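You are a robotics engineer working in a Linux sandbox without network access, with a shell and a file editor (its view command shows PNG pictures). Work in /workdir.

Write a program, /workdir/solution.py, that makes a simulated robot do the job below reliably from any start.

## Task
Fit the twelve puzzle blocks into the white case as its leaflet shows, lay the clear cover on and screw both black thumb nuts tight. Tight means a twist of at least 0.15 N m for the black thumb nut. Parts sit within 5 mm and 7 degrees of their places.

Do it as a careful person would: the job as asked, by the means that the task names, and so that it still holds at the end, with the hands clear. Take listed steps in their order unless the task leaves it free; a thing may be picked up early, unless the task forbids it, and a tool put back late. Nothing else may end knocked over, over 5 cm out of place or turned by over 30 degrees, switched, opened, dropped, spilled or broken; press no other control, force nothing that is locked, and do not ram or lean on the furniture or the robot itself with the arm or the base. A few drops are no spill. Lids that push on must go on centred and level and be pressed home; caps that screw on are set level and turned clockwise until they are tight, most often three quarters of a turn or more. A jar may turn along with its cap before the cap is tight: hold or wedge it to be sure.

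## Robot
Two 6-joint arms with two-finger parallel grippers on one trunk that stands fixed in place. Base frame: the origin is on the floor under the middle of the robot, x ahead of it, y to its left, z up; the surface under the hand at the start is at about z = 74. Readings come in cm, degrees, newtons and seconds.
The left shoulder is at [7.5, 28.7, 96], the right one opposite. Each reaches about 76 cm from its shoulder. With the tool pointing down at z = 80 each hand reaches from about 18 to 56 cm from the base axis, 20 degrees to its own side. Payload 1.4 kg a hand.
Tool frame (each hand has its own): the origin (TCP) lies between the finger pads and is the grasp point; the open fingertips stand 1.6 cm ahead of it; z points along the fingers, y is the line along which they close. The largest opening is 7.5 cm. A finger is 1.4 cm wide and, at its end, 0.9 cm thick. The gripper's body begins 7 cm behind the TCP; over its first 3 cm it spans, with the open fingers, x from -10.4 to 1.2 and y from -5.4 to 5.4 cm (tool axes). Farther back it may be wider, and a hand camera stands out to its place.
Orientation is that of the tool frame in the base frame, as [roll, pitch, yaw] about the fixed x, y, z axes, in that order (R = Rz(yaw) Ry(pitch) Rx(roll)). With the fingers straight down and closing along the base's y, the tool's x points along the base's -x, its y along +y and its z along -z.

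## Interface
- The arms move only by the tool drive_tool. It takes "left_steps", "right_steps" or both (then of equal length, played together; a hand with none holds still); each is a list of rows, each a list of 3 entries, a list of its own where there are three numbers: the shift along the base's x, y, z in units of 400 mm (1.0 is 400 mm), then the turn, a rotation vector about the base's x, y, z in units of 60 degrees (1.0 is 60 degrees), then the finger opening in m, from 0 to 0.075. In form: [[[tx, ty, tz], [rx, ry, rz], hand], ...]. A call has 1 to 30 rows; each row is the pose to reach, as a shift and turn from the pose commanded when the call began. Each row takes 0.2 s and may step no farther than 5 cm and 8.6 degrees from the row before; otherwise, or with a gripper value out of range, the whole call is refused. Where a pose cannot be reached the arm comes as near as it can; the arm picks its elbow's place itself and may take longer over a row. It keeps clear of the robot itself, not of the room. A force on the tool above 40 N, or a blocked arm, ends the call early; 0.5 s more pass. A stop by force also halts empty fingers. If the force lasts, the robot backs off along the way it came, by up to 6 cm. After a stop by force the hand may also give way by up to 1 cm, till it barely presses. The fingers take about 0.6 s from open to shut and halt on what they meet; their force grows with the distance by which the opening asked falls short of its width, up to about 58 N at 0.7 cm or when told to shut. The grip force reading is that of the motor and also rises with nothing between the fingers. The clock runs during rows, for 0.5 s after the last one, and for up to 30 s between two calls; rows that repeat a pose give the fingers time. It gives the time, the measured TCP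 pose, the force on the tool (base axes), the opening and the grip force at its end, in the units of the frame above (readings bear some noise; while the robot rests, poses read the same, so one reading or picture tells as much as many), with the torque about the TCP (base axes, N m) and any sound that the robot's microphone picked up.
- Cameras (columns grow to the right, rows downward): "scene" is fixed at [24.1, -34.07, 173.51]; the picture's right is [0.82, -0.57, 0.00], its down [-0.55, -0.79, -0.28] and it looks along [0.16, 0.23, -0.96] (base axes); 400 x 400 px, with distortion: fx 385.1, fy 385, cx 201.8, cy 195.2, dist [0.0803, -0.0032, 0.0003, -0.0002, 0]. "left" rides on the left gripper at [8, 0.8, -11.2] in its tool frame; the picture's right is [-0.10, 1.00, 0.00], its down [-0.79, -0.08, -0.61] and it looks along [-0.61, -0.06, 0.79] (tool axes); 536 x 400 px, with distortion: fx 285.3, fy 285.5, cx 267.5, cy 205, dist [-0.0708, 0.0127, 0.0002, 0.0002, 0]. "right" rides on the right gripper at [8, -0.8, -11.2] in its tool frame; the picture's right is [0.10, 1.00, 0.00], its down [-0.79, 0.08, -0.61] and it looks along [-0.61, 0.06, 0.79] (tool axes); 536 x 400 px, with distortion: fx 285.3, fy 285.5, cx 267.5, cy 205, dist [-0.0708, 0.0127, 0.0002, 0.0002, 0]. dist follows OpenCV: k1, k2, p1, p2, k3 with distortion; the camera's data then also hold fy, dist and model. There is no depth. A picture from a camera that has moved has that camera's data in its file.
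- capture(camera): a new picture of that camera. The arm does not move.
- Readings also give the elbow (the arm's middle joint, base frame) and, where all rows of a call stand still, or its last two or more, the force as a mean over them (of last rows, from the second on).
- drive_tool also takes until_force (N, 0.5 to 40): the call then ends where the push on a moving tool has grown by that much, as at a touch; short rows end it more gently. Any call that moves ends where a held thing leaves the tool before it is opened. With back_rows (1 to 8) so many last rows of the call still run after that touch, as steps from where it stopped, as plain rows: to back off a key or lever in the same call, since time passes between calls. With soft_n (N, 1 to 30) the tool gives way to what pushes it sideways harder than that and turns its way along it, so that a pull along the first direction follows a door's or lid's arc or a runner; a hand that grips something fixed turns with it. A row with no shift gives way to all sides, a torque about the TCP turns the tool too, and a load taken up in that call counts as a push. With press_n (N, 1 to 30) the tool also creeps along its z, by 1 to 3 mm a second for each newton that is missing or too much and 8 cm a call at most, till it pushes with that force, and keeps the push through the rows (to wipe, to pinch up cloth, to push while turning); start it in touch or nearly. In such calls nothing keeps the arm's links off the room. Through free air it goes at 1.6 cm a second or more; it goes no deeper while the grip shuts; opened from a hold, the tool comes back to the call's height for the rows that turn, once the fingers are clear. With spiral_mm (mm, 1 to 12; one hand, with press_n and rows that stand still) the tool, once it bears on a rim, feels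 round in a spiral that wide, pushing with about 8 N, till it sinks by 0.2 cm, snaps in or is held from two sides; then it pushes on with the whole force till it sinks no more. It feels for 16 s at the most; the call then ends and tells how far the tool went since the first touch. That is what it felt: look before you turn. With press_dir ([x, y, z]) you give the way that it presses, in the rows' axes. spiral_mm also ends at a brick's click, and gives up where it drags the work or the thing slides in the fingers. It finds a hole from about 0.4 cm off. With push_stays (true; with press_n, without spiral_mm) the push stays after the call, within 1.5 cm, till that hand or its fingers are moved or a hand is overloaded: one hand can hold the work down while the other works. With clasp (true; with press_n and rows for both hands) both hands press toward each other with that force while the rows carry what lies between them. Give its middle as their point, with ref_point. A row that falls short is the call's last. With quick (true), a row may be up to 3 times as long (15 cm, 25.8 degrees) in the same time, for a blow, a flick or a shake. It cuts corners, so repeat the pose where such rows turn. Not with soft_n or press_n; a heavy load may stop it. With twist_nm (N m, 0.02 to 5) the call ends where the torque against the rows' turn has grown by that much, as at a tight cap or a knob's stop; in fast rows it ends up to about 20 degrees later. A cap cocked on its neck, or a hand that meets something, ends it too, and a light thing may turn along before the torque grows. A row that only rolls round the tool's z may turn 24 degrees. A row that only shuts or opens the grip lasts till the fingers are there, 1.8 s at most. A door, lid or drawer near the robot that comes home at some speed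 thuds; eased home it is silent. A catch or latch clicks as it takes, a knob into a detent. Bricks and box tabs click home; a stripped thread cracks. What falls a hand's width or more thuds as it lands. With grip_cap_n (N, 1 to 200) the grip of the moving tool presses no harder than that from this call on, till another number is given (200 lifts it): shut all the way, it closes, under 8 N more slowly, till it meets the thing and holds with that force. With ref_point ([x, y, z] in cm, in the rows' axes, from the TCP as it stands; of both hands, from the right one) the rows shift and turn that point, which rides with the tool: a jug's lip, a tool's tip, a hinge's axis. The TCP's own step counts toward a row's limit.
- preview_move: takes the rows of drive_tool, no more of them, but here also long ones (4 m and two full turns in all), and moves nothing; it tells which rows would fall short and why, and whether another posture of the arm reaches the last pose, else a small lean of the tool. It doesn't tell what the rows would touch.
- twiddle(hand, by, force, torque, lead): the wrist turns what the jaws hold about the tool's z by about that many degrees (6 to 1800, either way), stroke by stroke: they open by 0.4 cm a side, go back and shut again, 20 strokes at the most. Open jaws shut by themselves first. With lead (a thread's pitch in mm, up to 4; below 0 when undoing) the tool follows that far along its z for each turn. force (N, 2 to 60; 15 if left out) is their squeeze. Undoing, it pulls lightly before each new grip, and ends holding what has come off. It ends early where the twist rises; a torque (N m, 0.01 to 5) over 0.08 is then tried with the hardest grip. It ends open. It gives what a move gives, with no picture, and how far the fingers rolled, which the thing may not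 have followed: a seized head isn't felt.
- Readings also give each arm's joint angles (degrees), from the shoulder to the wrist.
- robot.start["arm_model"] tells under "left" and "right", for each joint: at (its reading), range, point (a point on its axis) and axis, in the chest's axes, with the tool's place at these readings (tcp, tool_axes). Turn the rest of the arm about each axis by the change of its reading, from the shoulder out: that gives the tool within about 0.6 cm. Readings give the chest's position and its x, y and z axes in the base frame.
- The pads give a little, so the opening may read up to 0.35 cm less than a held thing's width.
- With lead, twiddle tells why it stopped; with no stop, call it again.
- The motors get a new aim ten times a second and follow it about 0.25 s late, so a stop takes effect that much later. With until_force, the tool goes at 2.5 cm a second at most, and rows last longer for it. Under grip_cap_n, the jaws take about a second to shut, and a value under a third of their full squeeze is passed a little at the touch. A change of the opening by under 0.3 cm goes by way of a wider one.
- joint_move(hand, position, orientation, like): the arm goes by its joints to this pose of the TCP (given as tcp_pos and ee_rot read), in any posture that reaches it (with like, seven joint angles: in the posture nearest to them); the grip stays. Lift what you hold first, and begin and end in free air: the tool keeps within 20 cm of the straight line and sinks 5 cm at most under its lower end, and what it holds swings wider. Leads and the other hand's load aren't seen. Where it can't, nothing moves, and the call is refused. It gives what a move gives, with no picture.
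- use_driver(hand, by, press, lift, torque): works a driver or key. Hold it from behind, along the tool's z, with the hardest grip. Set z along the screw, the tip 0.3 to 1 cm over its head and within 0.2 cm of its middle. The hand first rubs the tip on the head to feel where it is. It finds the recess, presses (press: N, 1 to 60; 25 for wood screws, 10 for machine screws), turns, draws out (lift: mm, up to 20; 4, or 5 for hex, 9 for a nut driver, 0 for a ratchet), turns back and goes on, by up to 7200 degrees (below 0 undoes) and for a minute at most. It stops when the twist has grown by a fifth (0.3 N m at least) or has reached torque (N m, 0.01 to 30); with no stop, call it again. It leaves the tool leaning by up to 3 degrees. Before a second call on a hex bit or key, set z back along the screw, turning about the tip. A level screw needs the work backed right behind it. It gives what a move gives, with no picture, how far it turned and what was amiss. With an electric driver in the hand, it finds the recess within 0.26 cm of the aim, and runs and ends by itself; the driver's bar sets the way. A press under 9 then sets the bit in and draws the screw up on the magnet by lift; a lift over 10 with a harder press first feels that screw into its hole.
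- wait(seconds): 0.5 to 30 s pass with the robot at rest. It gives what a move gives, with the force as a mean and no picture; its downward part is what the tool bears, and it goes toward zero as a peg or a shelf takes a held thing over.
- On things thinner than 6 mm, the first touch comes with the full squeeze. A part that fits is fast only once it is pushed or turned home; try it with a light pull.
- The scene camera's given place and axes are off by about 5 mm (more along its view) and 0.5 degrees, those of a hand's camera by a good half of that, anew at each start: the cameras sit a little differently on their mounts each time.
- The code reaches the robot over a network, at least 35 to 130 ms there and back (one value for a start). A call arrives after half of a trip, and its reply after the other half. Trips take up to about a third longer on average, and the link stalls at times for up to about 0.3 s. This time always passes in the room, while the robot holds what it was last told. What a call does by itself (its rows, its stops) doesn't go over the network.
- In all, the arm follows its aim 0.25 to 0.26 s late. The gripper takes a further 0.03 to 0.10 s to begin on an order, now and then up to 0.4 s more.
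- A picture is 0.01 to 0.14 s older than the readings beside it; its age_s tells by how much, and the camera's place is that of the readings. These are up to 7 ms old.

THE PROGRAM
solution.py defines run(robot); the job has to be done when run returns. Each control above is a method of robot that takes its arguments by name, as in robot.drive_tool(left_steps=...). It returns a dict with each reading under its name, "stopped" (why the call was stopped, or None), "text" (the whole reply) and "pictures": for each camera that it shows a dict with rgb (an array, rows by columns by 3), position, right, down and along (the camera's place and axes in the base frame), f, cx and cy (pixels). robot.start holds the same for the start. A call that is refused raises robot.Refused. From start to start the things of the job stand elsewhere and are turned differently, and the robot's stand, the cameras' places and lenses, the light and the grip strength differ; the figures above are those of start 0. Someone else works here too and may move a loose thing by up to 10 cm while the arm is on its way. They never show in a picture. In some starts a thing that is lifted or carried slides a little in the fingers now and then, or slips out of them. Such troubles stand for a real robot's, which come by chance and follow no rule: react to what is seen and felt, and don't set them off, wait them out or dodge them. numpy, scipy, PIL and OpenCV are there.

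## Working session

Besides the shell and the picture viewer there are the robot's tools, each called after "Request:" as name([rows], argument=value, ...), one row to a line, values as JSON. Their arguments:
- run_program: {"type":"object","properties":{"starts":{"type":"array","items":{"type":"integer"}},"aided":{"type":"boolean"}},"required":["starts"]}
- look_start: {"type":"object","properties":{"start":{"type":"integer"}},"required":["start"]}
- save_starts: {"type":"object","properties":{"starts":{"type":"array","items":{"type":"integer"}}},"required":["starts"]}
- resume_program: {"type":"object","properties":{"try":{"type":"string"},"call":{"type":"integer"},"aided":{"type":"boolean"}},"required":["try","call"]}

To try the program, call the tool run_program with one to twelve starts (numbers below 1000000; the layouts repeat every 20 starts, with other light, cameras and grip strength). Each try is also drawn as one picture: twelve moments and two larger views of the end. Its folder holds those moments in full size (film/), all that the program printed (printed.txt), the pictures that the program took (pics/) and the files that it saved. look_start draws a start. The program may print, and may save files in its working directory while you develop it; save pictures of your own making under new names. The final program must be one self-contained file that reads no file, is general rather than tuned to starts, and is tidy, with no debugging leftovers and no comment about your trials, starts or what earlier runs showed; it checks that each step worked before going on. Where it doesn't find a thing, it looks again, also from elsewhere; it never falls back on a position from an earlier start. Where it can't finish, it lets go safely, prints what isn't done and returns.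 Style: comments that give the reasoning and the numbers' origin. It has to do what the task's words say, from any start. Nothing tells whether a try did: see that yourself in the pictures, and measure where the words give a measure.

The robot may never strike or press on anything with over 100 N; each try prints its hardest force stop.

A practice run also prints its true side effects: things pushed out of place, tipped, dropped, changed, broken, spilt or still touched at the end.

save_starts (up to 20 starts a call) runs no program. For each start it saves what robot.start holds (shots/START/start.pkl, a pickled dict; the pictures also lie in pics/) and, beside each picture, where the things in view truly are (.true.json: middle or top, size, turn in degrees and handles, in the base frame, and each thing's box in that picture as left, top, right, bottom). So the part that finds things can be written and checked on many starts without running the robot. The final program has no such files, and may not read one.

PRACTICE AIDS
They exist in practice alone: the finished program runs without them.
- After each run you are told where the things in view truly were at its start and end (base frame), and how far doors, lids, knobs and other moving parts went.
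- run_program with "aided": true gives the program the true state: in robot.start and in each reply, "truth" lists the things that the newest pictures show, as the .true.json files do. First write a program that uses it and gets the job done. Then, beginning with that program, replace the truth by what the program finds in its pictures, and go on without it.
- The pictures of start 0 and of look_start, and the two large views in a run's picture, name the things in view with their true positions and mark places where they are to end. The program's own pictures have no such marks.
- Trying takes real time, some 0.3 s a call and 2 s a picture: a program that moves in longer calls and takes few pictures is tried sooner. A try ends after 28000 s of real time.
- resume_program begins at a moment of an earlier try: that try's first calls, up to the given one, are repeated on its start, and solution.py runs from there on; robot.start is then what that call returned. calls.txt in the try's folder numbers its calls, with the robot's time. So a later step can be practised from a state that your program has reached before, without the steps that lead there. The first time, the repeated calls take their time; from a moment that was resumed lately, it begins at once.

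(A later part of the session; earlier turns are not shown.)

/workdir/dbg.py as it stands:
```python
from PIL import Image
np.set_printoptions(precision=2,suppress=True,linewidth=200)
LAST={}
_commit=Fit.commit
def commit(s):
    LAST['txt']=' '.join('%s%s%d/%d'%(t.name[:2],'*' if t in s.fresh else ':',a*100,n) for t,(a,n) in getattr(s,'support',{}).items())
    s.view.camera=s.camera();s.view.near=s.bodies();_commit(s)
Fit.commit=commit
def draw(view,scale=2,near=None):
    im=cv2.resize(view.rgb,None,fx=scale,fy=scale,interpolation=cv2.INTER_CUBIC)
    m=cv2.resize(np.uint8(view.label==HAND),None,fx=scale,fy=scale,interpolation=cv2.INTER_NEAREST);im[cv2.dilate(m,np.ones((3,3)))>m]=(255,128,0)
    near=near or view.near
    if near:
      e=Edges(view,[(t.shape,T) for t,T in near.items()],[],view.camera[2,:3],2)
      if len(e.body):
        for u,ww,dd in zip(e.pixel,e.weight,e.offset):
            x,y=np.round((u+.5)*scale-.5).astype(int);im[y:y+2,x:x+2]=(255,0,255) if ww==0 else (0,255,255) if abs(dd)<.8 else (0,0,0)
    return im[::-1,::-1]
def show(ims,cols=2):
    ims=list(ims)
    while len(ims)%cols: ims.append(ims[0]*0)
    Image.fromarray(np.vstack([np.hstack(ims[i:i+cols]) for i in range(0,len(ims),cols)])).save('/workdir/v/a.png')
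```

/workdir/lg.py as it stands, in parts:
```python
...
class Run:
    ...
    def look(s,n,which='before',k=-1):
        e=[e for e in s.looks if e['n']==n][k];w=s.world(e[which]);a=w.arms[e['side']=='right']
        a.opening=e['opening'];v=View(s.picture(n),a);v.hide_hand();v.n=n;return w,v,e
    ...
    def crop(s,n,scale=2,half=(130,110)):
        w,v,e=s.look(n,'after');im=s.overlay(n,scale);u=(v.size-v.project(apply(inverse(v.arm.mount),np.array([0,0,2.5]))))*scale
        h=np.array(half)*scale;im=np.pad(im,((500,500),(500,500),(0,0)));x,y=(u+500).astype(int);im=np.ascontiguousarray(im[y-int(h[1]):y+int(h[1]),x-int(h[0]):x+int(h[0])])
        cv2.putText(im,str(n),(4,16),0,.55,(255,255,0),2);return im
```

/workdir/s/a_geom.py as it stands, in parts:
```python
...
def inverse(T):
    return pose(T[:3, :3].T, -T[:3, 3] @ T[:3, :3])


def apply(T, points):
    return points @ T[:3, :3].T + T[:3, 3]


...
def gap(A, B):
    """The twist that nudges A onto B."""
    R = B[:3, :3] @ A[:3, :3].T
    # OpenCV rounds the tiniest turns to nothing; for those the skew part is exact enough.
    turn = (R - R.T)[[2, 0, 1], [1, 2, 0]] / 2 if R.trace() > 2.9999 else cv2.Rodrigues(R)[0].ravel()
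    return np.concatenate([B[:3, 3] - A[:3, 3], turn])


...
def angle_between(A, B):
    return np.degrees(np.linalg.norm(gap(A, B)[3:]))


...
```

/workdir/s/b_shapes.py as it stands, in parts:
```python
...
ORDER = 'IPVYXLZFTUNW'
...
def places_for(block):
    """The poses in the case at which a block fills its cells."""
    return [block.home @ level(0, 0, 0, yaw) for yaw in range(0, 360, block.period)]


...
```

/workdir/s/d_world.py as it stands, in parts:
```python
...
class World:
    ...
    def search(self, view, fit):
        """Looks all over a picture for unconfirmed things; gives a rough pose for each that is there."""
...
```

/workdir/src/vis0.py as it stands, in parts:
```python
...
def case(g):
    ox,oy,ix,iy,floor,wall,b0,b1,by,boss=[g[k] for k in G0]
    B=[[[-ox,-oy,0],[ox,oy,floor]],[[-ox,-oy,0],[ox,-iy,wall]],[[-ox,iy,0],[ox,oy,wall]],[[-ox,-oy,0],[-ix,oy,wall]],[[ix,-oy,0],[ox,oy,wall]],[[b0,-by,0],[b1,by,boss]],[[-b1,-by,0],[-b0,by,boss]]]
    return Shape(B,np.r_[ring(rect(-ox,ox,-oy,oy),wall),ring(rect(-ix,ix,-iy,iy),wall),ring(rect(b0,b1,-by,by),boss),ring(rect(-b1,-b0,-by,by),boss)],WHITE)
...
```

View /workdir/runs/018_start35/film/00_0s.png

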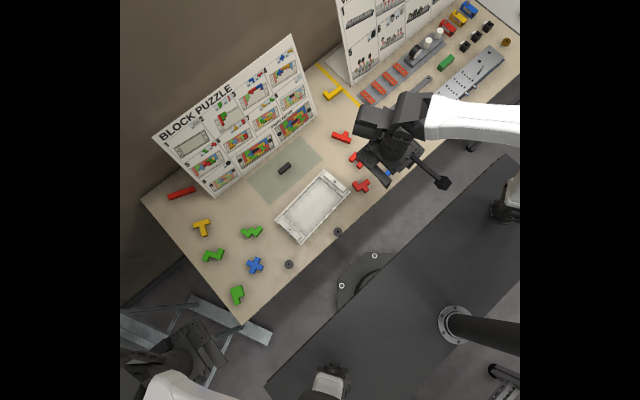

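```bash
cd /workdir; for d in runs/01[0-8]_*; do t=$(grep -E "TROUBLE|STOPPED|POKE" $d/notes.txt 2>/dev/null | sed -E 's/^ *([0-9]+)\.[0-9] #[0-9]+ p([0-9]+) /p\2:/; s/TROUBLE //' | awk '{k=$0; sub(/^p[0-9]+:/,"",k); if(!(k in s)){s[k]=1; printf "%s | ", substr($0,1,60)}}' | cut -c1-330); echo "$(basename $d): $t"; done; grep -il -E "slip|left the tool|thud" runs/*/calls.txt | head -20; head -c 900 runs/018_start23/calls.txt
```

```text
010_start1: p17:STOPPED drive_tool stopped in row 6 (right hand): the fo | p19:STOPPED drive_tool stopped in row 4 (right hand): the ar | 
010_start17: 
010_start9: 
011_start9: p31:STOPPED drive_tool stopped in row 10 (left hand): the to | 
012_start9: 
013_start9: 
014_start0: p53:the X is not where it was | p54:the X is out of reach | 
014_start1: p73:the Z is not where it was | p102:POKE left [-0.8  -3.06  1.7 ] [-0.    0.81 -0.  ] | p131:POKE right [4.   6.31 1.7 ] [-0.   -0.86 -0.  ] | p136:the W is out of reach | 
014_start27: p18:there is no free way for the left arm | p39:POKE left [-5.6  -1.58  1.7 ] [-0.    0.93 -0.  ] | p82:POKE right [ 5.6  -1.47  1.7 ] [-0.    0.82 -0.  ] | p108:in recovery there is no free way for the left arm | 
014_start9: p41:POKE left [4.   1.74 1.7 ] [-0.    0.81 -0.  ] | p45:POKE left [4.86 0.8  1.7 ] [ 0.89 -0.   -0.  ] | p67:there is no free way for the right arm | p93:POKE left [ 5.6  -1.49  1.7 ] [-0.    0.84 -0.  ] | p147:the left arm did not get there (out of reach) | p195:STOPPED drive_tool stopped in row 16 (right hand): the  | p196:ST
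015_start0: 
016_start0: 
017_start0: 
018_start23: p27:the I has slid too far in the fingers | p49:POKE right [-5.6  -1.44  1.64] [-0.    0.79 -0.  ] | p95:POKE left [-4.   -1.44  1.64] [-0.    0.79 -0.  ] | p188:STOPPED drive_tool stopped in row 16 (right hand): the  | p189:STOPPED drive_tool stopped in row 3 (right hand): the t | p217:STOPPED drive_tool stopped in row 17 (left
018_start24: p56:POKE right [ 7.2  -1.61  1.64] [-0.    0.96 -0.  ] | p110:POKE right [-0.8  -3.3   1.64] [-0.    1.05 -0.  ] | p207:STOPPED drive_tool stopped in row 16 (right hand): the  | p208:STOPPED drive_tool stopped in row 3 (right hand): the t | p236:STOPPED drive_tool stopped in row 17 (left hand): the t | p237:STOPPED drive_tool st
018_start25: p42:POKE right [ 7.2  -1.46  1.64] [-0.    0.81 -0.  ] | p78:POKE right [ 0.8  -0.07  1.64] [-0.    1.02 -0.  ] | p82:POKE right [ 5.6  -1.62  1.64] [-0.    0.97 -0.  ] | p142:POKE left [-1.49 -4.    1.64] [ 0.84 -0.   -0.  ] | p196:STOPPED drive_tool stopped in row 16 (right hand): the  | p197:STOPPED drive_tool stopped in row 
018_start26: p34:the V is not where it was | p78:POKE right [ 5.6  -1.75  1.64] [-0.   1.1 -0. ] | p82:the right arm did not get there (out of reach) | p101:POKE left [-0.8  -3.2   1.64] [-0.    0.95 -0.  ] | p185:STOPPED drive_tool stopped in row 16 (right hand): the  | p186:STOPPED drive_tool stopped in row 4 (right hand): the t | p215:STO
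018_start28: p67:POKE left [4.   1.74 1.64] [-0.    0.81 -0.  ] | p175:STOPPED drive_tool stopped in row 16 (right hand): the  | p176:STOPPED drive_tool stopped in row 3 (right hand): the t | p204:STOPPED drive_tool stopped in row 16 (left hand): the t | p205:STOPPED drive_tool stopped in row 3 (left hand): the to | 
018_start31: p19:the I was not gripped | p21:the I is not where it was | p25:there is no place to put down the I | p26:in recovery there is no place to put down the I | 
018_start32: p40:POKE left [-4.    0.15  1.64] [-0.   0.8 -0. ] | p64:POKE left [2.4  1.68 1.64] [-0.    0.87 -0.  ] | p93:POKE left [-4.67 -0.8   1.64] [ 0.82 -0.   -0.  ] | p201:STOPPED drive_tool stopped in row 16 (right hand): the  | p202:STOPPED drive_tool stopped in row 3 (right hand): the t | p229:STOPPED drive_tool stopped in row 16 
018_start33: p88:POKE left [-0.15 -0.8   1.64] [-0.8  0.  -0. ] | p91:POKE left [ 5.6  -1.5   1.64] [-0.    0.85 -0.  ] | p153:the N did not go in | p213:STOPPED drive_tool stopped in row 16 (right hand): the  | p214:STOPPED drive_tool stopped in row 3 (right hand): the t | p246:STOPPED drive_tool stopped in row 16 (left hand): the t | p247:
018_start35: p16:the I is out of reach | 
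018_start36: p33:POKE right [-4.    0.1   1.64] [-0.    0.85 -0.  ] | p48:POKE right [ 7.2  -1.63  1.64] [-0.    0.98 -0.  ] | p53:POKE left [1.61 4.   1.64] [ 0.94 -0.   -0.  ] | p103:POKE right [ 2.4  -1.5   1.64] [-0.    0.85 -0.  ] | p107:POKE right [ 7.92 -2.4   1.64] [-0.87 -0.   -0.  ] | p146:the U did not go in | p225:STOPPED drive_t
018_start37: p32:POKE left [-5.6  -2.02  1.64] [-0.    1.37 -0.  ] | p36:POKE left [-1.34  4.    1.64] [-1.21 -0.   -0.  ] | p88:POKE left [ 5.6  -1.53  1.64] [-0.    0.88 -0.  ] | p191:STOPPED drive_tool stopped in row 16 (right hand): the  | p192:STOPPED drive_tool stopped in row 3 (right hand): the t | p219:STOPPED drive_tool stopped in r
018_start39: p15:the I is not where it was | p38:POKE right [-4.   -0.01  1.64] [-0.    0.96 -0.  ] | p61:POKE right [-4.88 -2.4   1.64] [-0.87 -0.   -0.  ] | p65:POKE left [-3.32  0.8   1.64] [-0.83 -0.   -0.  ] | p70:POKE right [2.4  1.72 1.64] [-0.    0.83 -0.  ] | p139:the U did not go in | p142:POKE right [ 5.6  -4.72  1.64] [ 0.    0.8
1 0.1 s capture
2 0.1 s capture
3 2.5 s drive_tool
4 5.1 s drive_tool
5 7.1 s drive_tool
6 7.1 s capture
7 9.5 s drive_tool
8 9.6 s capture
9 13.0 s drive_tool
10 13.1 s capture
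11 15.7 s drive_tool
12 15.7 s capture
13 20.1 s drive_tool
14 20.2 s capture
15 24.0 s drive_tool
16 24.1 s capture
17 27.1 s drive_tool
18 30.4 s drive_tool
19 30.5 s capture
20 32.9 s drive_tool
21 33.0 s capture
22 36.4 s drive_tool
23 36.4 s capture
24 39.0 s drive_tool
25 39.1 s capture
26 43.7 s drive_tool
27 43.8 s capture
28 47.6 s drive_tool
29 47.6 s capture
30 51.4 s drive_tool
31 84.4 s drive_tool
32 85.8 s drive_tool
33 92.0 s drive_tool
34 92.1 s capture
35 98.6 s drive_tool
36 102.7 s drive_tool
37 102.7 s capture
38 122.2 s drive_tool
39 129.0 s drive_tool
40 129.0 s capture
41 132.0 s drive_tool
42 132.1 s capture
43 135.2 s drive_tool
44 136.2 s drive_tool
45 137.7 s drive_tool
46 137.8 s captu
```

```bash
cd /workdir; sed -n '/p14 look 8/,$p' runs/018_start23/notes.txt | sed -n '3,45p' | cut -c1-170; echo; grep -B14 -A22 "N did not go in" runs/018_start33/notes.txt | cut -c1-150 | sed -E 's/(look [0-9]+ [lr]) .*(N:[0-9\/]+|N\*[0-9\/]+).*/\1 \2/'
```

```text
  92.0 #34 p15 look 15 l  0.2s I:100/44
 102.7 #37 p16 look 16 r  0.5s L*100/36 N:100/18 co:100/74
 102.7 #37 p16 MOVE I left w 1.5 yaw 90 tilt 42 [56.16 23.53]
 129.0 #40 p17 look 17 l  0.1s I:100/35
 132.0 #42 p18 look 18 l  0.2s I:100/33 T:69/26
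 132.0 #42 p18 lined [0.6  0.36 2.82] miss 0.79
 135.2 #43 p18 down [0.61 0.47 1.25]
 136.2 #44 p18 gripped 1.37
 137.7 #46 p19 look 19 l  0.1s I:100/17 T:70/31
 143.2 #48 p20 look 20 l  0.3s I:100/17 Z:68/45 T:100/71 co:100/28
 151.2 #53 p21 look 21 l  0.2s I:100/56 Z:91/47 T:100/69 co:100/34
 151.2 #53 p21 MOVE I left w 1.5 yaw 90 tilt 0 None
 156.8 #55 p22 look 22 l  0.3s I:100/36 P:83/12 X:100/11 Z:100/58 T:84/38 W:94/35 ca:95/112 co:100/17
 160.0 #57 p23 look 23 l  0.3s I:100/41 X:100/17 Z:100/65 T:80/46 W:100/17 ca:91/113 co:100/11
 160.0 #57 p23 lined [1.98 0.31 1.6 ] miss 2.17
 163.1 #59 p24 look 24 l  0.2s I:100/42 X:100/16 Z:100/66 T:89/49 W:96/25 ca:92/112 co:100/11
 163.1 #59 p24 lined [-0.97  0.64 -1.71] miss 1.29
 165.6 #60 p24 down [-2.48  0.91 -6.37]
 166.6 #61 p24 gripped 1.39
 168.1 #63 p25 look 25 l  0.3s I:100/22 X:100/15 Z:98/64 T:91/47 W:96/28 ca:92/114
 173.7 #65 p26 look 26 l  0.3s I:100/22 P:100/40 X:100/10 Z:100/42 T:100/28 W:100/61 ca:99/437 co:98/86
 176.9 #67 p27 look 27 l  0.3s I:100/22 P:100/49 Z:100/43 T:100/28 W:96/52 ca:95/415 co:100/78
 176.9 #67 p27 lined [-0.03 -0.18 -1.22] miss 0.30
 176.9 #67 p27 TROUBLE the I has slid too far in the fingers
 179.2 #69 p28 look 28 l  0.3s I:100/22 P:100/40 X:100/15 Z:100/40 T:100/27 W:96/55 ca:98/428 co:100/89
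 182.3 #71 p29 look 29 l  0.2s I:100/22 X:100/19 Z:98/70 T:100/31 co:99/109
 190.4 #76 p30 look 30 l  0.2s I:100/39 X:100/27 Z:96/66 T:100/29 co:100/103
 190.4 #76 p30 MOVE I left w 1.5 yaw 90 tilt 12 None
 194.2 #78 p31 look 31 l  0.2s I:100/66 X:100/35 Z:100/61 T:100/40 co:100/95
 197.2 #80 p32 look 32 l  0.2s I:100/40 X:100/26 Z:97/68 T:100/33 co:100/86
 197.2 #80 p32 lined [ 1.22 -0.05  0.52] miss 1.43
 200.3 #82 p33 look 33 l  0.1s I:100/69 X:96/28 Z:98/67 T:100/32 co:100/88
 200.3 #82 p33 lined [ 1.18 -0.26  1.04] miss 1.25
 202.8 #83 p33 down [ 0.31 -0.43 -0.66]
 203.8 #84 p33 gripped 1.39
 205.4 #86 p34 look 34 l  0.1s I:100/23 X:96/31 Z:100/63 T:97/40 co:100/88
 208.0 #88 p35 look 35 l  0.4s I:100/23 P:100/33 X:100/19 Z:100/41 T:100/16 W:98/58 ca:99/418 co:100/117
 211.2 #90 p36 look 36 l  0.3s I:100/23 P:100/36 X:100/10 Z:100/42 T:100/17 W:100/45 ca:98/396 co:100/110
 211.2 #90 p36 lined [ 1.09 -1.09 -0.31] miss 1.93
 214.4 #92 p37 look 37 l  0.4s I:100/23 P:97/40 X:100/11 Z:100/42 T:100/17 W:100/48 ca:97/394 co:100/112
 214.4 #92 p37 lined [ 0.03 -0.49  0.43] miss 0.66
 216.9 #94 p38 look 38 l  0.3s I:100/23 P:97/40 X:100/10 L:90/10 Z:100/42 T:100/17 W:100/43 ca:95/348 co:100/114
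 216.9 #94 p38 in hand I lowest 11.0 [-0.14 -0.42  9.92 -0.2   0.17 -0.02] F [-0.3  0.  -1. ]

 740.9 #365 p145 in hand N lowest 9.8 [-0.24  0.28 10.74 -0.07  0.34 -0.  ] F [-1.7 -0.7  1. ]
 745.0 #367 p146 look 146 r N:78/23
 747.0 #369 p147 look 147 r N:100/23
 750.4 #371 p148 look 148 r N:90/22
 750.4 #371 p148 lined [-0.26  0.73 -0.11] miss 0.84
 753.8 #373 p149 look 149 r N:73/23
 753.8 #373 p149 lined [-0.93  0.67  1.4 ] miss 1.33
 757.1 #375 p150 look 150 r N:81/22
 757.1 #375 p150 lined [-0.32  1.09  0.22] miss 1.30
 760.5 #377 p151 look 151 r N:83/24
 760.5 #377 p151 lined [-0.67  0.68  0.76] miss 1.04
 763.3 #379 p152 look 152 r N:46/13
 763.3 #379 p152 in hand N lowest 9.6 [-0.39 -0.2   9.98  0.12 -0.02  0.05] F [ 0.1 -0.4  0.7]
 767.4 #381 p153 look 153 r N:75/24
 767.4 #381 p153 TROUBLE the N did not go in
 769.9 #383 p154 look 154 r N:91/23
 774.0 #385 p155 look 155 r N:92/27
 782.6 #390 p156 look 156 r N:100/44
 782.6 #390 p156 MOVE N right w 4.7 yaw 90 tilt 12 None
 788.4 #392 p157 look 157 r N:96/60
 791.6 #394 p158 look 158 r N:98/61
 791.6 #394 p158 lined [0.38 2.36 2.01] miss 2.50
 794.9 #396 p159 look 159 r N:96/57
 794.9 #396 p159 lined [-0.54 -0.14 -0.69] miss 0.67
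 797.5 #397 p159 down [0.94 0.09 0.54]
 799.5 #398 p159 gripped 4.61
 801.1 #400 p160 look 160 r N:100/45
 805.3 #402 p161 look 161 r N:100/43
 808.7 #404 p162 look 162 r N:100/45
 808.7 #404 p162 lined [-1.39  1.98  0.22] miss 2.54
 812.2 #406 p163 look 163 r N:100/45
 812.2 #406 p163 lined [0.21 1.1  1.15] miss 1.31
 815.6 #408 p164 look 164 r N:100/45
 815.6 #408 p164 lined [-0.02  0.13 -0.06] miss 0.14
 818.3 #410 p165 look 165 r N:100/43
 818.3 #410 p165 in hand N lowest 10.0 [-0.12 -0.18 10.1   0.03 -0.31 -0.26] F [-1.3  0.4  0.2]
 821.9 #413 p166 look 166 r N:95/40
```

```bash
cd /workdir; for r in 36 39; do grep -B16 -A26 "U did not go in" runs/018_start$r/notes.txt | grep -v " look " | cut -c1-150; echo; done; for r in 23 24 25 26 28 32 33 36 37 39; do echo $r $(grep -c MOVE runs/018_start$r/notes.txt) $(grep -c POKE runs/018_start$r/notes.txt) $(grep -c "in hand" runs/018_start$r/notes.txt) $(grep -c lined runs/018_start$r/notes.txt) $(grep MOVE runs/018_start$r/notes.txt | sed 's/ nut//' | awk '{printf "%s:%s%s%s ", $5, substr($6,1,1), $12, ($13=="None"?"":($13=="aside"?"A":"s"))}'); done
```

```text
 678.0 #344 p137 in hand U lowest 9.4 [ 0.87 -0.05 13.87  0.51 -0.02  0.27] F [ 0.1 -0.2  3.6]
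 683.1 #346 p138 in hand U lowest 9.4 [ 1.52  0.77 13.92  0.91 -0.12  0.19] F [-1.  -0.1  1.8]
 690.3 #352 p141 lined [ 2.23 -0.01  0.85] miss 2.35
 693.5 #354 p142 lined [ 0.02  0.54 -0.91] miss 0.54
 696.0 #356 p143 in hand U lowest 9.7 [-0.27  0.24 14.01  0.14  0.11  0.07] F [-2.8  3.2  2.8]
 701.2 #358 p144 in hand U lowest 9.7 [ 0.35  0.46 14.21  0.72  0.06  0.25] F [-0.5  0.7  2.7]
 706.5 #360 p145 in hand U lowest 9.7 [ 1.07  1.15 14.09  1.1   0.15  0.06] F [0.1 1.5 1.9]
 708.5 #362 p146 TROUBLE the U did not go in
 721.4 #370 p149 MOVE U left w 3.1 yaw 90 tilt 0 None
 730.6 #374 p151 lined [0.58 2.81 0.13] miss 2.84
 733.8 #376 p152 lined [ 1.9  -0.98  0.84] miss 2.27
 737.0 #378 p153 lined [0.16 0.24 0.15] miss 0.27
 739.8 #379 p153 down [0.34 0.18 0.1 ]
 740.9 #380 p153 gripped 2.99
 749.9 #386 p156 lined [1.27 0.66 0.58] miss 1.43
 753.2 #388 p157 lined [ 1.21 -0.48  1.12] miss 1.41
 756.6 #390 p158 lined [-0.44 -0.34 -0.83] miss 0.62
 759.1 #392 p159 in hand U lowest 10.7 [-0.09 -0.97 10.23 -0.12 -0.15 -0.05] F [1.1 0.4 1.2]
 762.6 #395 p160 PLACED U True [-0.51 -0.15  0.08 -0.58 -0.49 -0.26]
 762.6 #395 p160 MOVE N right w 3.1 yaw 180 tilt 0 None

 639.9 #325 p130 in hand U lowest 8.9 [-0.18 -0.07 12.78  0.2   0.15  0.36] F [-1.6 -0.3  4.8]
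 645.1 #327 p131 in hand U lowest 8.9 [-0.66  0.64 12.67  0.44  0.35  0.21] F [-0.7 -0.7  3.9]
 652.2 #333 p134 lined [ 1.04  0.52 -1.85] miss 1.29
 655.4 #335 p135 lined [ 0.18 -0.38 -0.57] miss 0.46
 658.1 #337 p136 in hand U lowest 8.9 [ 0.26 -0.79 12.72 -0.03 -0.02  0.08] F [-0.7 -0.2  4.8]
 663.3 #339 p137 in hand U lowest 8.9 [ 0.24 -0.67 13.23 -0.17  0.24  0.47] F [-1.4 -0.1  3.5]
 668.5 #341 p138 in hand U lowest 8.9 [-0.02  0.18 13.11  0.17  0.31  0.13] F [-0.3  0.2  4.1]
 670.5 #343 p139 TROUBLE the U did not go in
 682.6 #351 p142 POKE right [ 5.6  -4.72  1.64] [ 0.    0.87 -0.  ]
 694.4 #356 p144 lined [ 0.33  1.61 -0.89] miss 1.69
 697.6 #358 p145 lined [ 0.81  0.71 -0.48] miss 1.07
 703.0 #360 p145 short 5.83
 704.8 #361 p145 short 3.70
 706.2 #362 p145 short -1.88
 709.9 #365 p146 MOVE U right w 4.7 yaw 180 tilt 0 None
 717.3 #369 p148 lined [ 1.73 -0.96 -1.04] miss 2.06
 720.5 #371 p149 lined [ 0.22 -0.39 -0.7 ] miss 0.48
 723.1 #372 p149 down [ 0.51 -0.18 -1.18]
 724.6 #373 p149 gripped 4.61
 733.2 #379 p152 lined [ 1.25  1.54 -0.63] miss 2.08

23 18 2 18 72 I:l42s I:l0 I:l12 P:l0 V:r0 Y:r12 X:l0 L:r42s L:r0 Z:l0 F:r0 T:l0 U:r0 N:r0 W:l0 cover:r22 second:l0 first:l0
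24 20 2 23 82 I:l52s I:l0 P:l0s P:l12 V:r12 Y:r22 X:l12 L:r22s L:r0 Z:l22 F:r0 T:l0 U:r-12 N:r0 W:l12s W:l0 cover:r22 first:l-12s first:r0 second:l-24
25 18 4 17 80 I:l12 P:r12 V:r0 Y:r0 X:l12 L:r-12 Z:l-12 F:r0 T:l32s T:r0 U:r42A U:r12 N:r0 W:l0 cover:r-24 second:l0s second:r0 first:l0
26 19 2 19 75 I:l0 P:l0 V:r22s V:r42s V:r0 Y:r-12 X:l0 L:r0 Z:r0 Z:r-12 F:r0 T:l0 U:r0 N:r0 W:l52s W:l0 cover:r0 second:r0 first:l0
28 16 1 17 74 I:l52s I:l0 P:l0 V:r0 Y:r12 X:l0 L:r12 Z:l0 F:r12 T:l-12 U:r0 N:r0 W:l0 cover:l12 first:l0 second:l-12
32 19 3 18 83 I:l32s I:l0 P:l0 V:r0 Y:r12 X:l0 L:r12s L:r12 Z:l0 F:l12s F:l0 T:l0 U:r0 N:r12s N:l0 W:l0 cover:l22 first:l0 second:l-24
33 20 2 22 86 I:l12 P:l-12 V:r42s V:r12 Y:r22 X:l0 L:r32s L:r12 Z:l0 F:r12 T:l0 U:r0s U:r0 N:r12 N:r12 W:l12 cover:l-12 first:l0 second:l42s second:l0
36 19 5 24 97 I:l12 P:l0 V:r0 Y:r32s Y:r12 X:l0 L:r0 Z:l0 F:r0 T:l0 U:l0 U:l0 N:r0 W:l0 cover:r32s cover:r12 second:l0 first:l52s first:l0
37 17 3 18 80 I:l0 P:l0 V:r0 Y:r42s Y:l0 X:l32s X:l0 L:r12 Z:l0 F:l12 T:l0 U:r0 N:r12 W:l12 cover:l-12 first:l0 second:l0
39 20 5 23 89 I:l52s I:l52s I:l12 P:l12 V:r-12 Y:r-12 X:l12 L:r0 Z:r22 F:r0 T:l0 U:r0 U:r0 N:r0 W:r12 cover:r-12 second:l-12s second:r0 first:l32s first:l0
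```

```bash
cd /workdir; cat > t23.py <<'E'
from lg import *
ims=[]
for name,ns in ('018_33',(145,152)),('018_36',(135,143)),('018_39',(127,136)):
    r=Run(name)
    for n in ns:
        ims.append(r.crop(n,2))
        w,v,e=r.look(n,'after')
        o=[]
        for k in ORDER:
            t=w.things[k]
            if t.in_case:
                T=inverse(w.case.local)@t.pose;g=min(places_for(t.shape),key=lambda g:angle_between(g,T));d=gap(g,T)
                o.append('%s(%.1f %.1f %.1f|%.1f)%s'%(k,*(10*d[:3]),np.degrees(d[5]),'' if t.sure else '?'))
        print(name,n,*o)
show(ims,3)
E
OMP_NUM_THREADS=1 python3 t23.py
```

```text
018_33 145 I(0.2 0.5 0.0|0.0) P(-0.1 -0.2 0.0|0.4) V(-0.0 -0.9 0.0|-0.2) Y(0.3 0.4 0.0|0.1) X(-0.7 1.3 0.0|0.5) L(0.2 0.2 0.0|-1.0) Z(-0.5 0.3 0.0|-0.8) F(-0.5 1.1 0.0|-0.7) T(0.8 0.8 0.0|-0.2) U(-0.2 -0.3 0.0|1.5)
018_33 152 I(0.1 0.4 0.0|0.0) P(-0.2 -0.1 0.0|0.4) V(-0.0 -0.9 0.0|-0.2) Y(0.2 0.5 0.0|0.1) X(-0.8 1.3 0.0|0.5) L(0.2 0.3 0.0|-1.0) Z(0.3 0.0 0.0|0.5) F(0.8 0.3 0.0|1.0) T(0.8 0.8 0.0|-0.3) U(-0.2 -0.4 0.0|1.5)
018_36 135 I(-0.1 0.4 0.0|0.3) P(-0.1 -0.5 0.0|-0.1) V(0.7 -0.1 0.0|-0.0) Y(0.1 -0.8 0.0|0.1) X(-1.1 -0.5 0.0|0.0) L(0.8 -0.0 0.0|0.5) Z(0.9 -0.3 0.0|0.1) F(-0.7 -1.5 0.0|-1.2) T(1.5 -0.1 0.0|-0.2)
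018_36 143 I(-0.1 0.4 0.0|0.3) P(-0.1 -0.5 0.0|-0.1) V(0.7 0.0 0.0|0.0) Y(0.2 -0.7 0.0|0.2) X(-1.3 -0.4 0.0|0.0) L(0.8 0.3 0.0|1.1) Z(0.9 -1.0 0.0|-1.5) F(-0.8 -1.5 0.0|-1.2) T(1.5 -0.1 0.0|-0.2)
018_39 127 I(0.6 0.1 0.0|-0.3) P(0.2 -0.6 0.0|-0.5) V(0.7 -0.1 0.0|0.1) Y(1.1 0.4 0.0|-0.1) X(-0.7 -0.8 0.0|0.2) L(0.6 -0.3 0.0|-0.1) Z(-0.6 -0.2 0.0|-0.7) F(-0.6 0.3 0.0|0.9) T(0.2 -0.5 0.0|-0.2)
018_39 136 I(0.6 0.1 0.0|-0.3) P(0.2 -0.6 0.0|-0.5) V(0.6 0.6 0.0|-0.0) Y(1.0 0.3 0.0|-0.3) X(-0.9 -0.8 0.0|0.2) L(0.5 0.9 0.0|0.9) Z(-0.0 -1.1 0.0|-3.1) F(-0.8 0.1 0.0|0.4) T(0.2 -0.5 0.0|-0.2)
```

View /workdir/v/a.png

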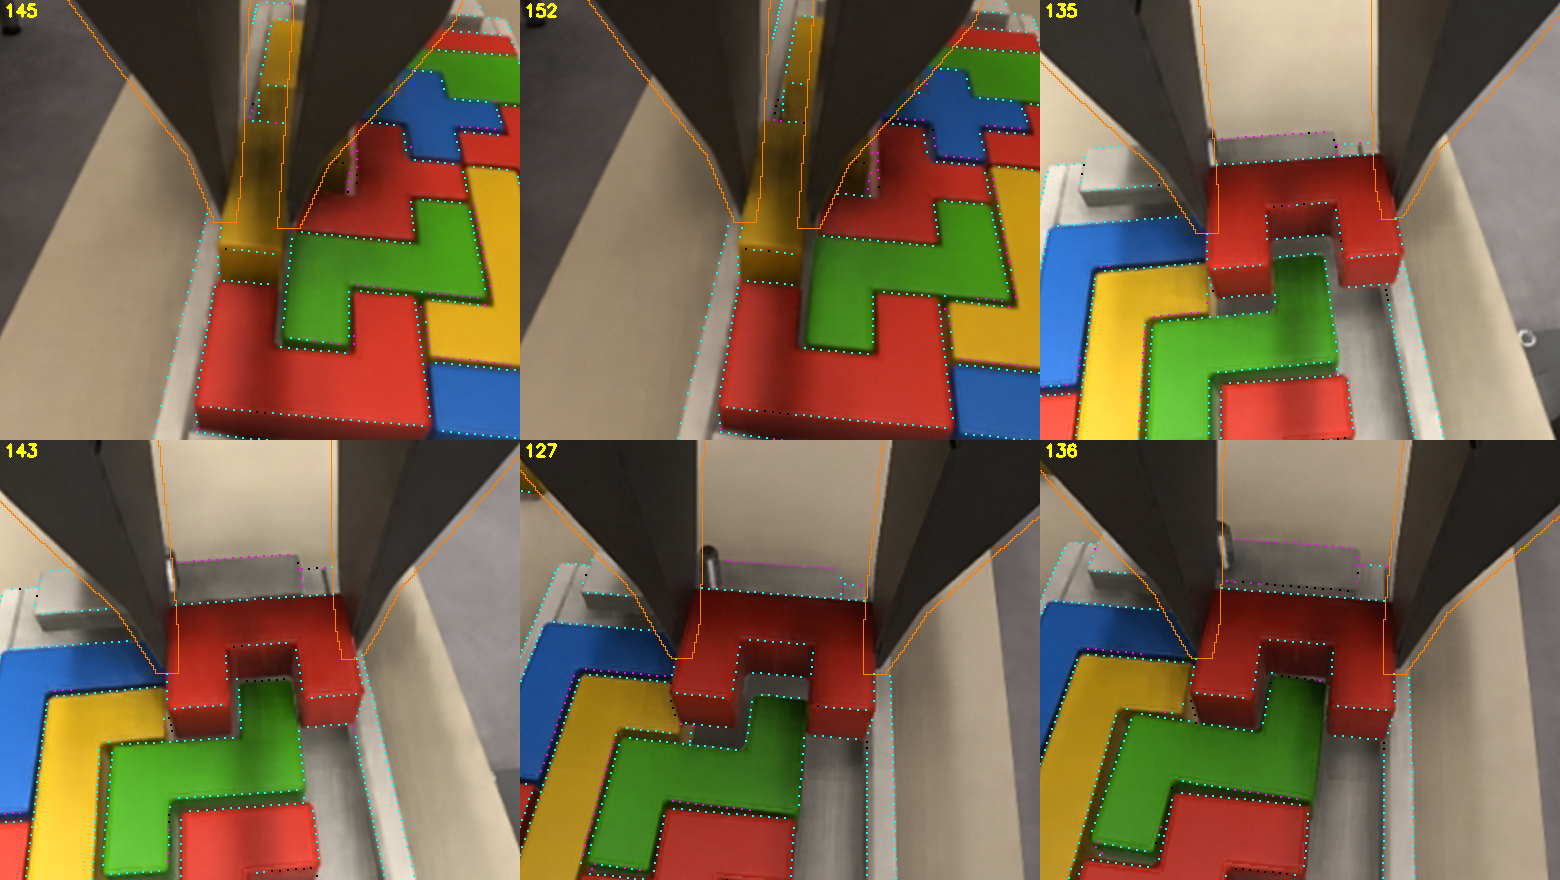

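```bash
cd /workdir; cat > t25.py <<'E'
import glob,re,collections,sys
import numpy as np
rows=collections.defaultdict(list)
for f in sorted(glob.glob('runs/%s_*/notes.txt'%sys.argv[1])):
    mv=None
    for l in open(f):
        if ' MOVE ' in l: mv=l.replace(' nut','').split(' MOVE ')[1].split();first=True
        elif 'in hand' in l and first:
            first=False;m=re.search(r'lowest ([\d.]+) \[(.*?)\] F \[(.*?)\]',l);v=[float(x) for x in m[2].split()]
            rows[mv[0]].append('%s/%s/%s:%.0f%+.1f(%s)'%(mv[3],mv[5],mv[7],float(m[1]),v[2]-float(m[1]),m[3].split()[2]))
for k,v in rows.items(): print(k,*v)
E
python3 t25.py 018; cat > t23.py <<'E'
from lg import *
for name,n in ('018_36',143),('018_39',136):
    r=Run(name);w,v,e=r.look(n,'after');a=v.arm;a.q=v.q
    T=inverse(w.case.local)@a.pose;print(T.round(2),v.opening)
    print(apply(inverse(T),np.array([[9.8,0,3.9],[9.11,0,2.45]])))
E
OMP_NUM_THREADS=1 python3 t23.py
```

```text
I 1.5/90/12:11-1.1(-1.) 1.5/90/0:11+0.4(0.1) 1.5/90/12:11+0.4(-0.2) 1.5/90/0:10+0.3(0.8) 1.5/90/0:11-0.9(0.2) 1.5/90/0:9-1.3(-0.4) 1.5/90/12:11+0.3(0.6) 1.5/90/12:11-0.2(0.3) 1.5/90/0:11+1.5(-0.5) 1.5/90/12:9+0.2(0.)
P 4.7/0/0:0+0.5(2.2) 4.7/0/12:0-0.8(1.3) 3.1/180/12:0+0.2(3.1) 4.7/0/0:0+4.8(2.) 4.7/0/0:0-0.2(2.8) 4.7/0/0:0+0.9(1.8) 4.7/180/-12:5-0.0(0.3) 4.7/0/0:0+0.4(1.9) 3.1/90/0:8+0.6(0.3) 3.1/90/12:10+0.8(-0.3)
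V 1.5/180/0:0+0.8(1.8) 4.7/0/12:0+6.4(4.) 4.7/180/0:0+1.2(2.5) 4.7/180/0:0+0.7(3.8) 4.7/180/0:0+1.8(2.1) 4.7/180/0:0+3.7(-0.3) 4.7/180/12:0+0.2(1.6) 4.7/90/0:8+0.5(-0.5) 4.7/180/0:1+2.7(1.1) 4.7/180/-12:0+1.4(1.9)
Y 3.1/180/12:0+0.9(1.5) 1.5/90/22:0+0.1(2.5) 3.1/180/0:0+1.0(1.2) 3.1/180/-12:0+2.9(2.3) 1.5/180/12:0-0.3(1.1) 1.5/180/12:0+1.8(2.6) 1.5/90/22:0+0.1(2.) 3.1/180/12:0+2.4(0.5) 3.1/0/0:0+1.8(1.1) 3.1/0/-12:0+1.8(1.5)
X 4.7/90/0:11-0.2(0.5) 1.5/0/12:0+0.5(0.7) 1.5/0/12:0+14.4(4.) 4.7/0/0:9+1.4(-0.4) 4.7/0/0:9+0.9(0.6) 4.7/0/0:9+0.8(1.9) 4.7/0/0:8+0.2(2.8) 4.7/180/0:10+0.7(0.) 4.7/270/0:10+1.7(2.1) 1.5/0/12:0-0.1(2.)
L 1.5/180/0:8+1.1(1.9) 1.5/180/0:9+1.1(1.8) 1.5/0/-12:5+5.2(0.7) 1.5/180/0:9+0.4(3.3) 6.3/90/12:8+0.5(0.) 1.5/180/12:10+0.6(0.7) 1.5/90/12:10+6.2(2.1) 6.3/90/0:9+1.0(0.8) 3.1/180/12:8+1.0(2.3) 1.5/180/0:10-0.2(1.6)
Z 3.1/90/0:0-0.7(1.5) 3.1/90/22:0+14.8(3.2) 3.1/90/-12:0-0.7(0.3) 4.7/0/-12:9+0.7(2.3) 3.1/90/0:0-0.4(1.8) 3.1/90/0:0-0.8(0.5) 3.1/90/0:0-0.3(0.7) 4.7/0/0:8+0.9(1.6) 3.1/90/0:0-0.8(2.) 1.5/0/22:0+0.9(3.5)
F 3.1/180/0:9+7.0(2.9) 3.1/180/0:9+1.3(4.3) 4.7/90/0:9+0.9(3.3) 3.1/180/0:10+6.6(4.1) 4.7/90/12:8+1.4(-0.5) 4.7/90/0:11-0.4(-0.5) 3.1/180/12:8+9.0(1.1) 4.7/90/0:12+5.3(1.6) 4.7/90/12:9+7.4(2.8) 3.1/180/0:8+0.5(2.)
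T 4.7/0/0:7+0.5(0.7) 4.7/0/0:10+0.9(0.2) 4.7/180/0:9+0.9(2.1) 1.5/90/0:7-0.2(0.8) 1.5/90/-12:9+0.5(0.5) 1.5/90/0:10-0.2(-0.9) 1.5/90/0:9-0.3(0.3) 4.7/0/0:8+0.9(0.3) 4.7/0/0:9+1.1(1.9) 4.7/0/0:8+0.9(0.9)
U 4.7/180/0:9+1.6(1.5) 4.7/0/-12:8+8.2(5.5) 4.7/180/12:9+0.7(2.1) 4.7/180/0:10+0.4(1.2) 4.7/180/0:9+1.1(0.2) 3.1/90/0:11+0.2(-0.3) 4.7/180/0:9+1.5(1.8) 4.7/0/0:9+4.6(4.1) 3.1/90/0:11-0.5(1.2) 4.7/180/0:12+0.7(1.8) 4.7/0/0:9+4.2(5.3) 4.7/180/0:10+1.4(3.2)
N 3.1/180/0:9+7.0(2.1) 3.1/180/0:9+6.7(4.1) 3.1/90/0:10+0.4(1.4) 3.1/180/0:9+7.6(5.6) 3.1/180/0:9+6.4(0.1) 3.1/0/0:9+0.6(1.2) 1.5/180/12:10+5.2(1.7) 4.7/90/12:10+0.1(0.2) 3.1/180/0:8+7.4(3.1) 3.1/90/12:9+0.1(0.8) 3.1/180/0:9+8.0(1.2)
W 3.1/90/0:10+0.9(2.) 3.1/0/0:10+0.7(0.2) 3.1/90/0:7-0.2(0.) 3.1/0/0:9+0.4(0.5) 3.1/90/0:9+6.3(3.3) 3.1/0/0:10+0.9(0.6) 3.1/90/12:7-0.4(0.8) 3.1/0/0:9+7.0(2.) 3.1/0/12:8+7.9(4.5) 3.1/180/12:9+0.8(2.7)
cover 4.4/90/22:0+0.2(0.9) 4.4/90/22:0-0.2(0.4) 1.4/0/-24:0+1.0(-0.2) 4.4/90/0:0-0.4(1.) 1.4/0/12:0-0.1(-0.7) 4.4/90/22:0+0.3(0.6) 1.4/180/-12:0+0.2(-0.5) 1.4/0/12:0+0.0(1.4) 1.4/180/-12:0+0.6(-0.8) 1.4/0/-12:0+0.5(-0.4)
second 2.5/0/0:0+0.0(0.9) 2.5/330/-24:0+4.4(3.3) 2.5/150/0:0+2.0(2.4) 2.5/45/0:0+0.7(4.1) 2.5/195/-12:0+0.7(2.2) 2.5/195/-24:0+4.6(2.7) 2.5/270/0:0-0.1(2.4) 2.5/150/0:0+1.0(2.9) 2.5/0/0:0+0.8(1.8) 2.5/210/0:0+1.1(2.7)
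first 2.5/0/0:0+3.5(0.9) 2.5/120/0:0-0.3(1.2) 2.5/0/0:0+1.0(1.2) 2.5/150/0:0+4.2(2.9) 2.5/0/0:0+1.1(2.) 2.5/180/0:0+0.6(1.8) 2.5/0/0:0+3.7(2.) 2.5/30/0:0+0.7(1.9) 2.5/15/0:0+4.7(2.3) 2.5/240/0:0+4.8(2.8)
[[-1.    0.    0.02  7.21]
 [ 0.    1.   -0.01 -2.43]
 [-0.02 -0.01 -1.    4.52]
 [ 0.    0.    0.    1.  ]] 4.64
[[-2.57  2.45  0.64]
 [-1.86  2.46  2.08]]
[[-1.   -0.    0.02  6.99]
 [-0.    1.   -0.   -2.5 ]
 [-0.02 -0.   -1.    4.42]
 [ 0.    0.    0.    1.  ]] 4.62
[[-2.81  2.49  0.58]
 [-2.08  2.5   2.01]]
```

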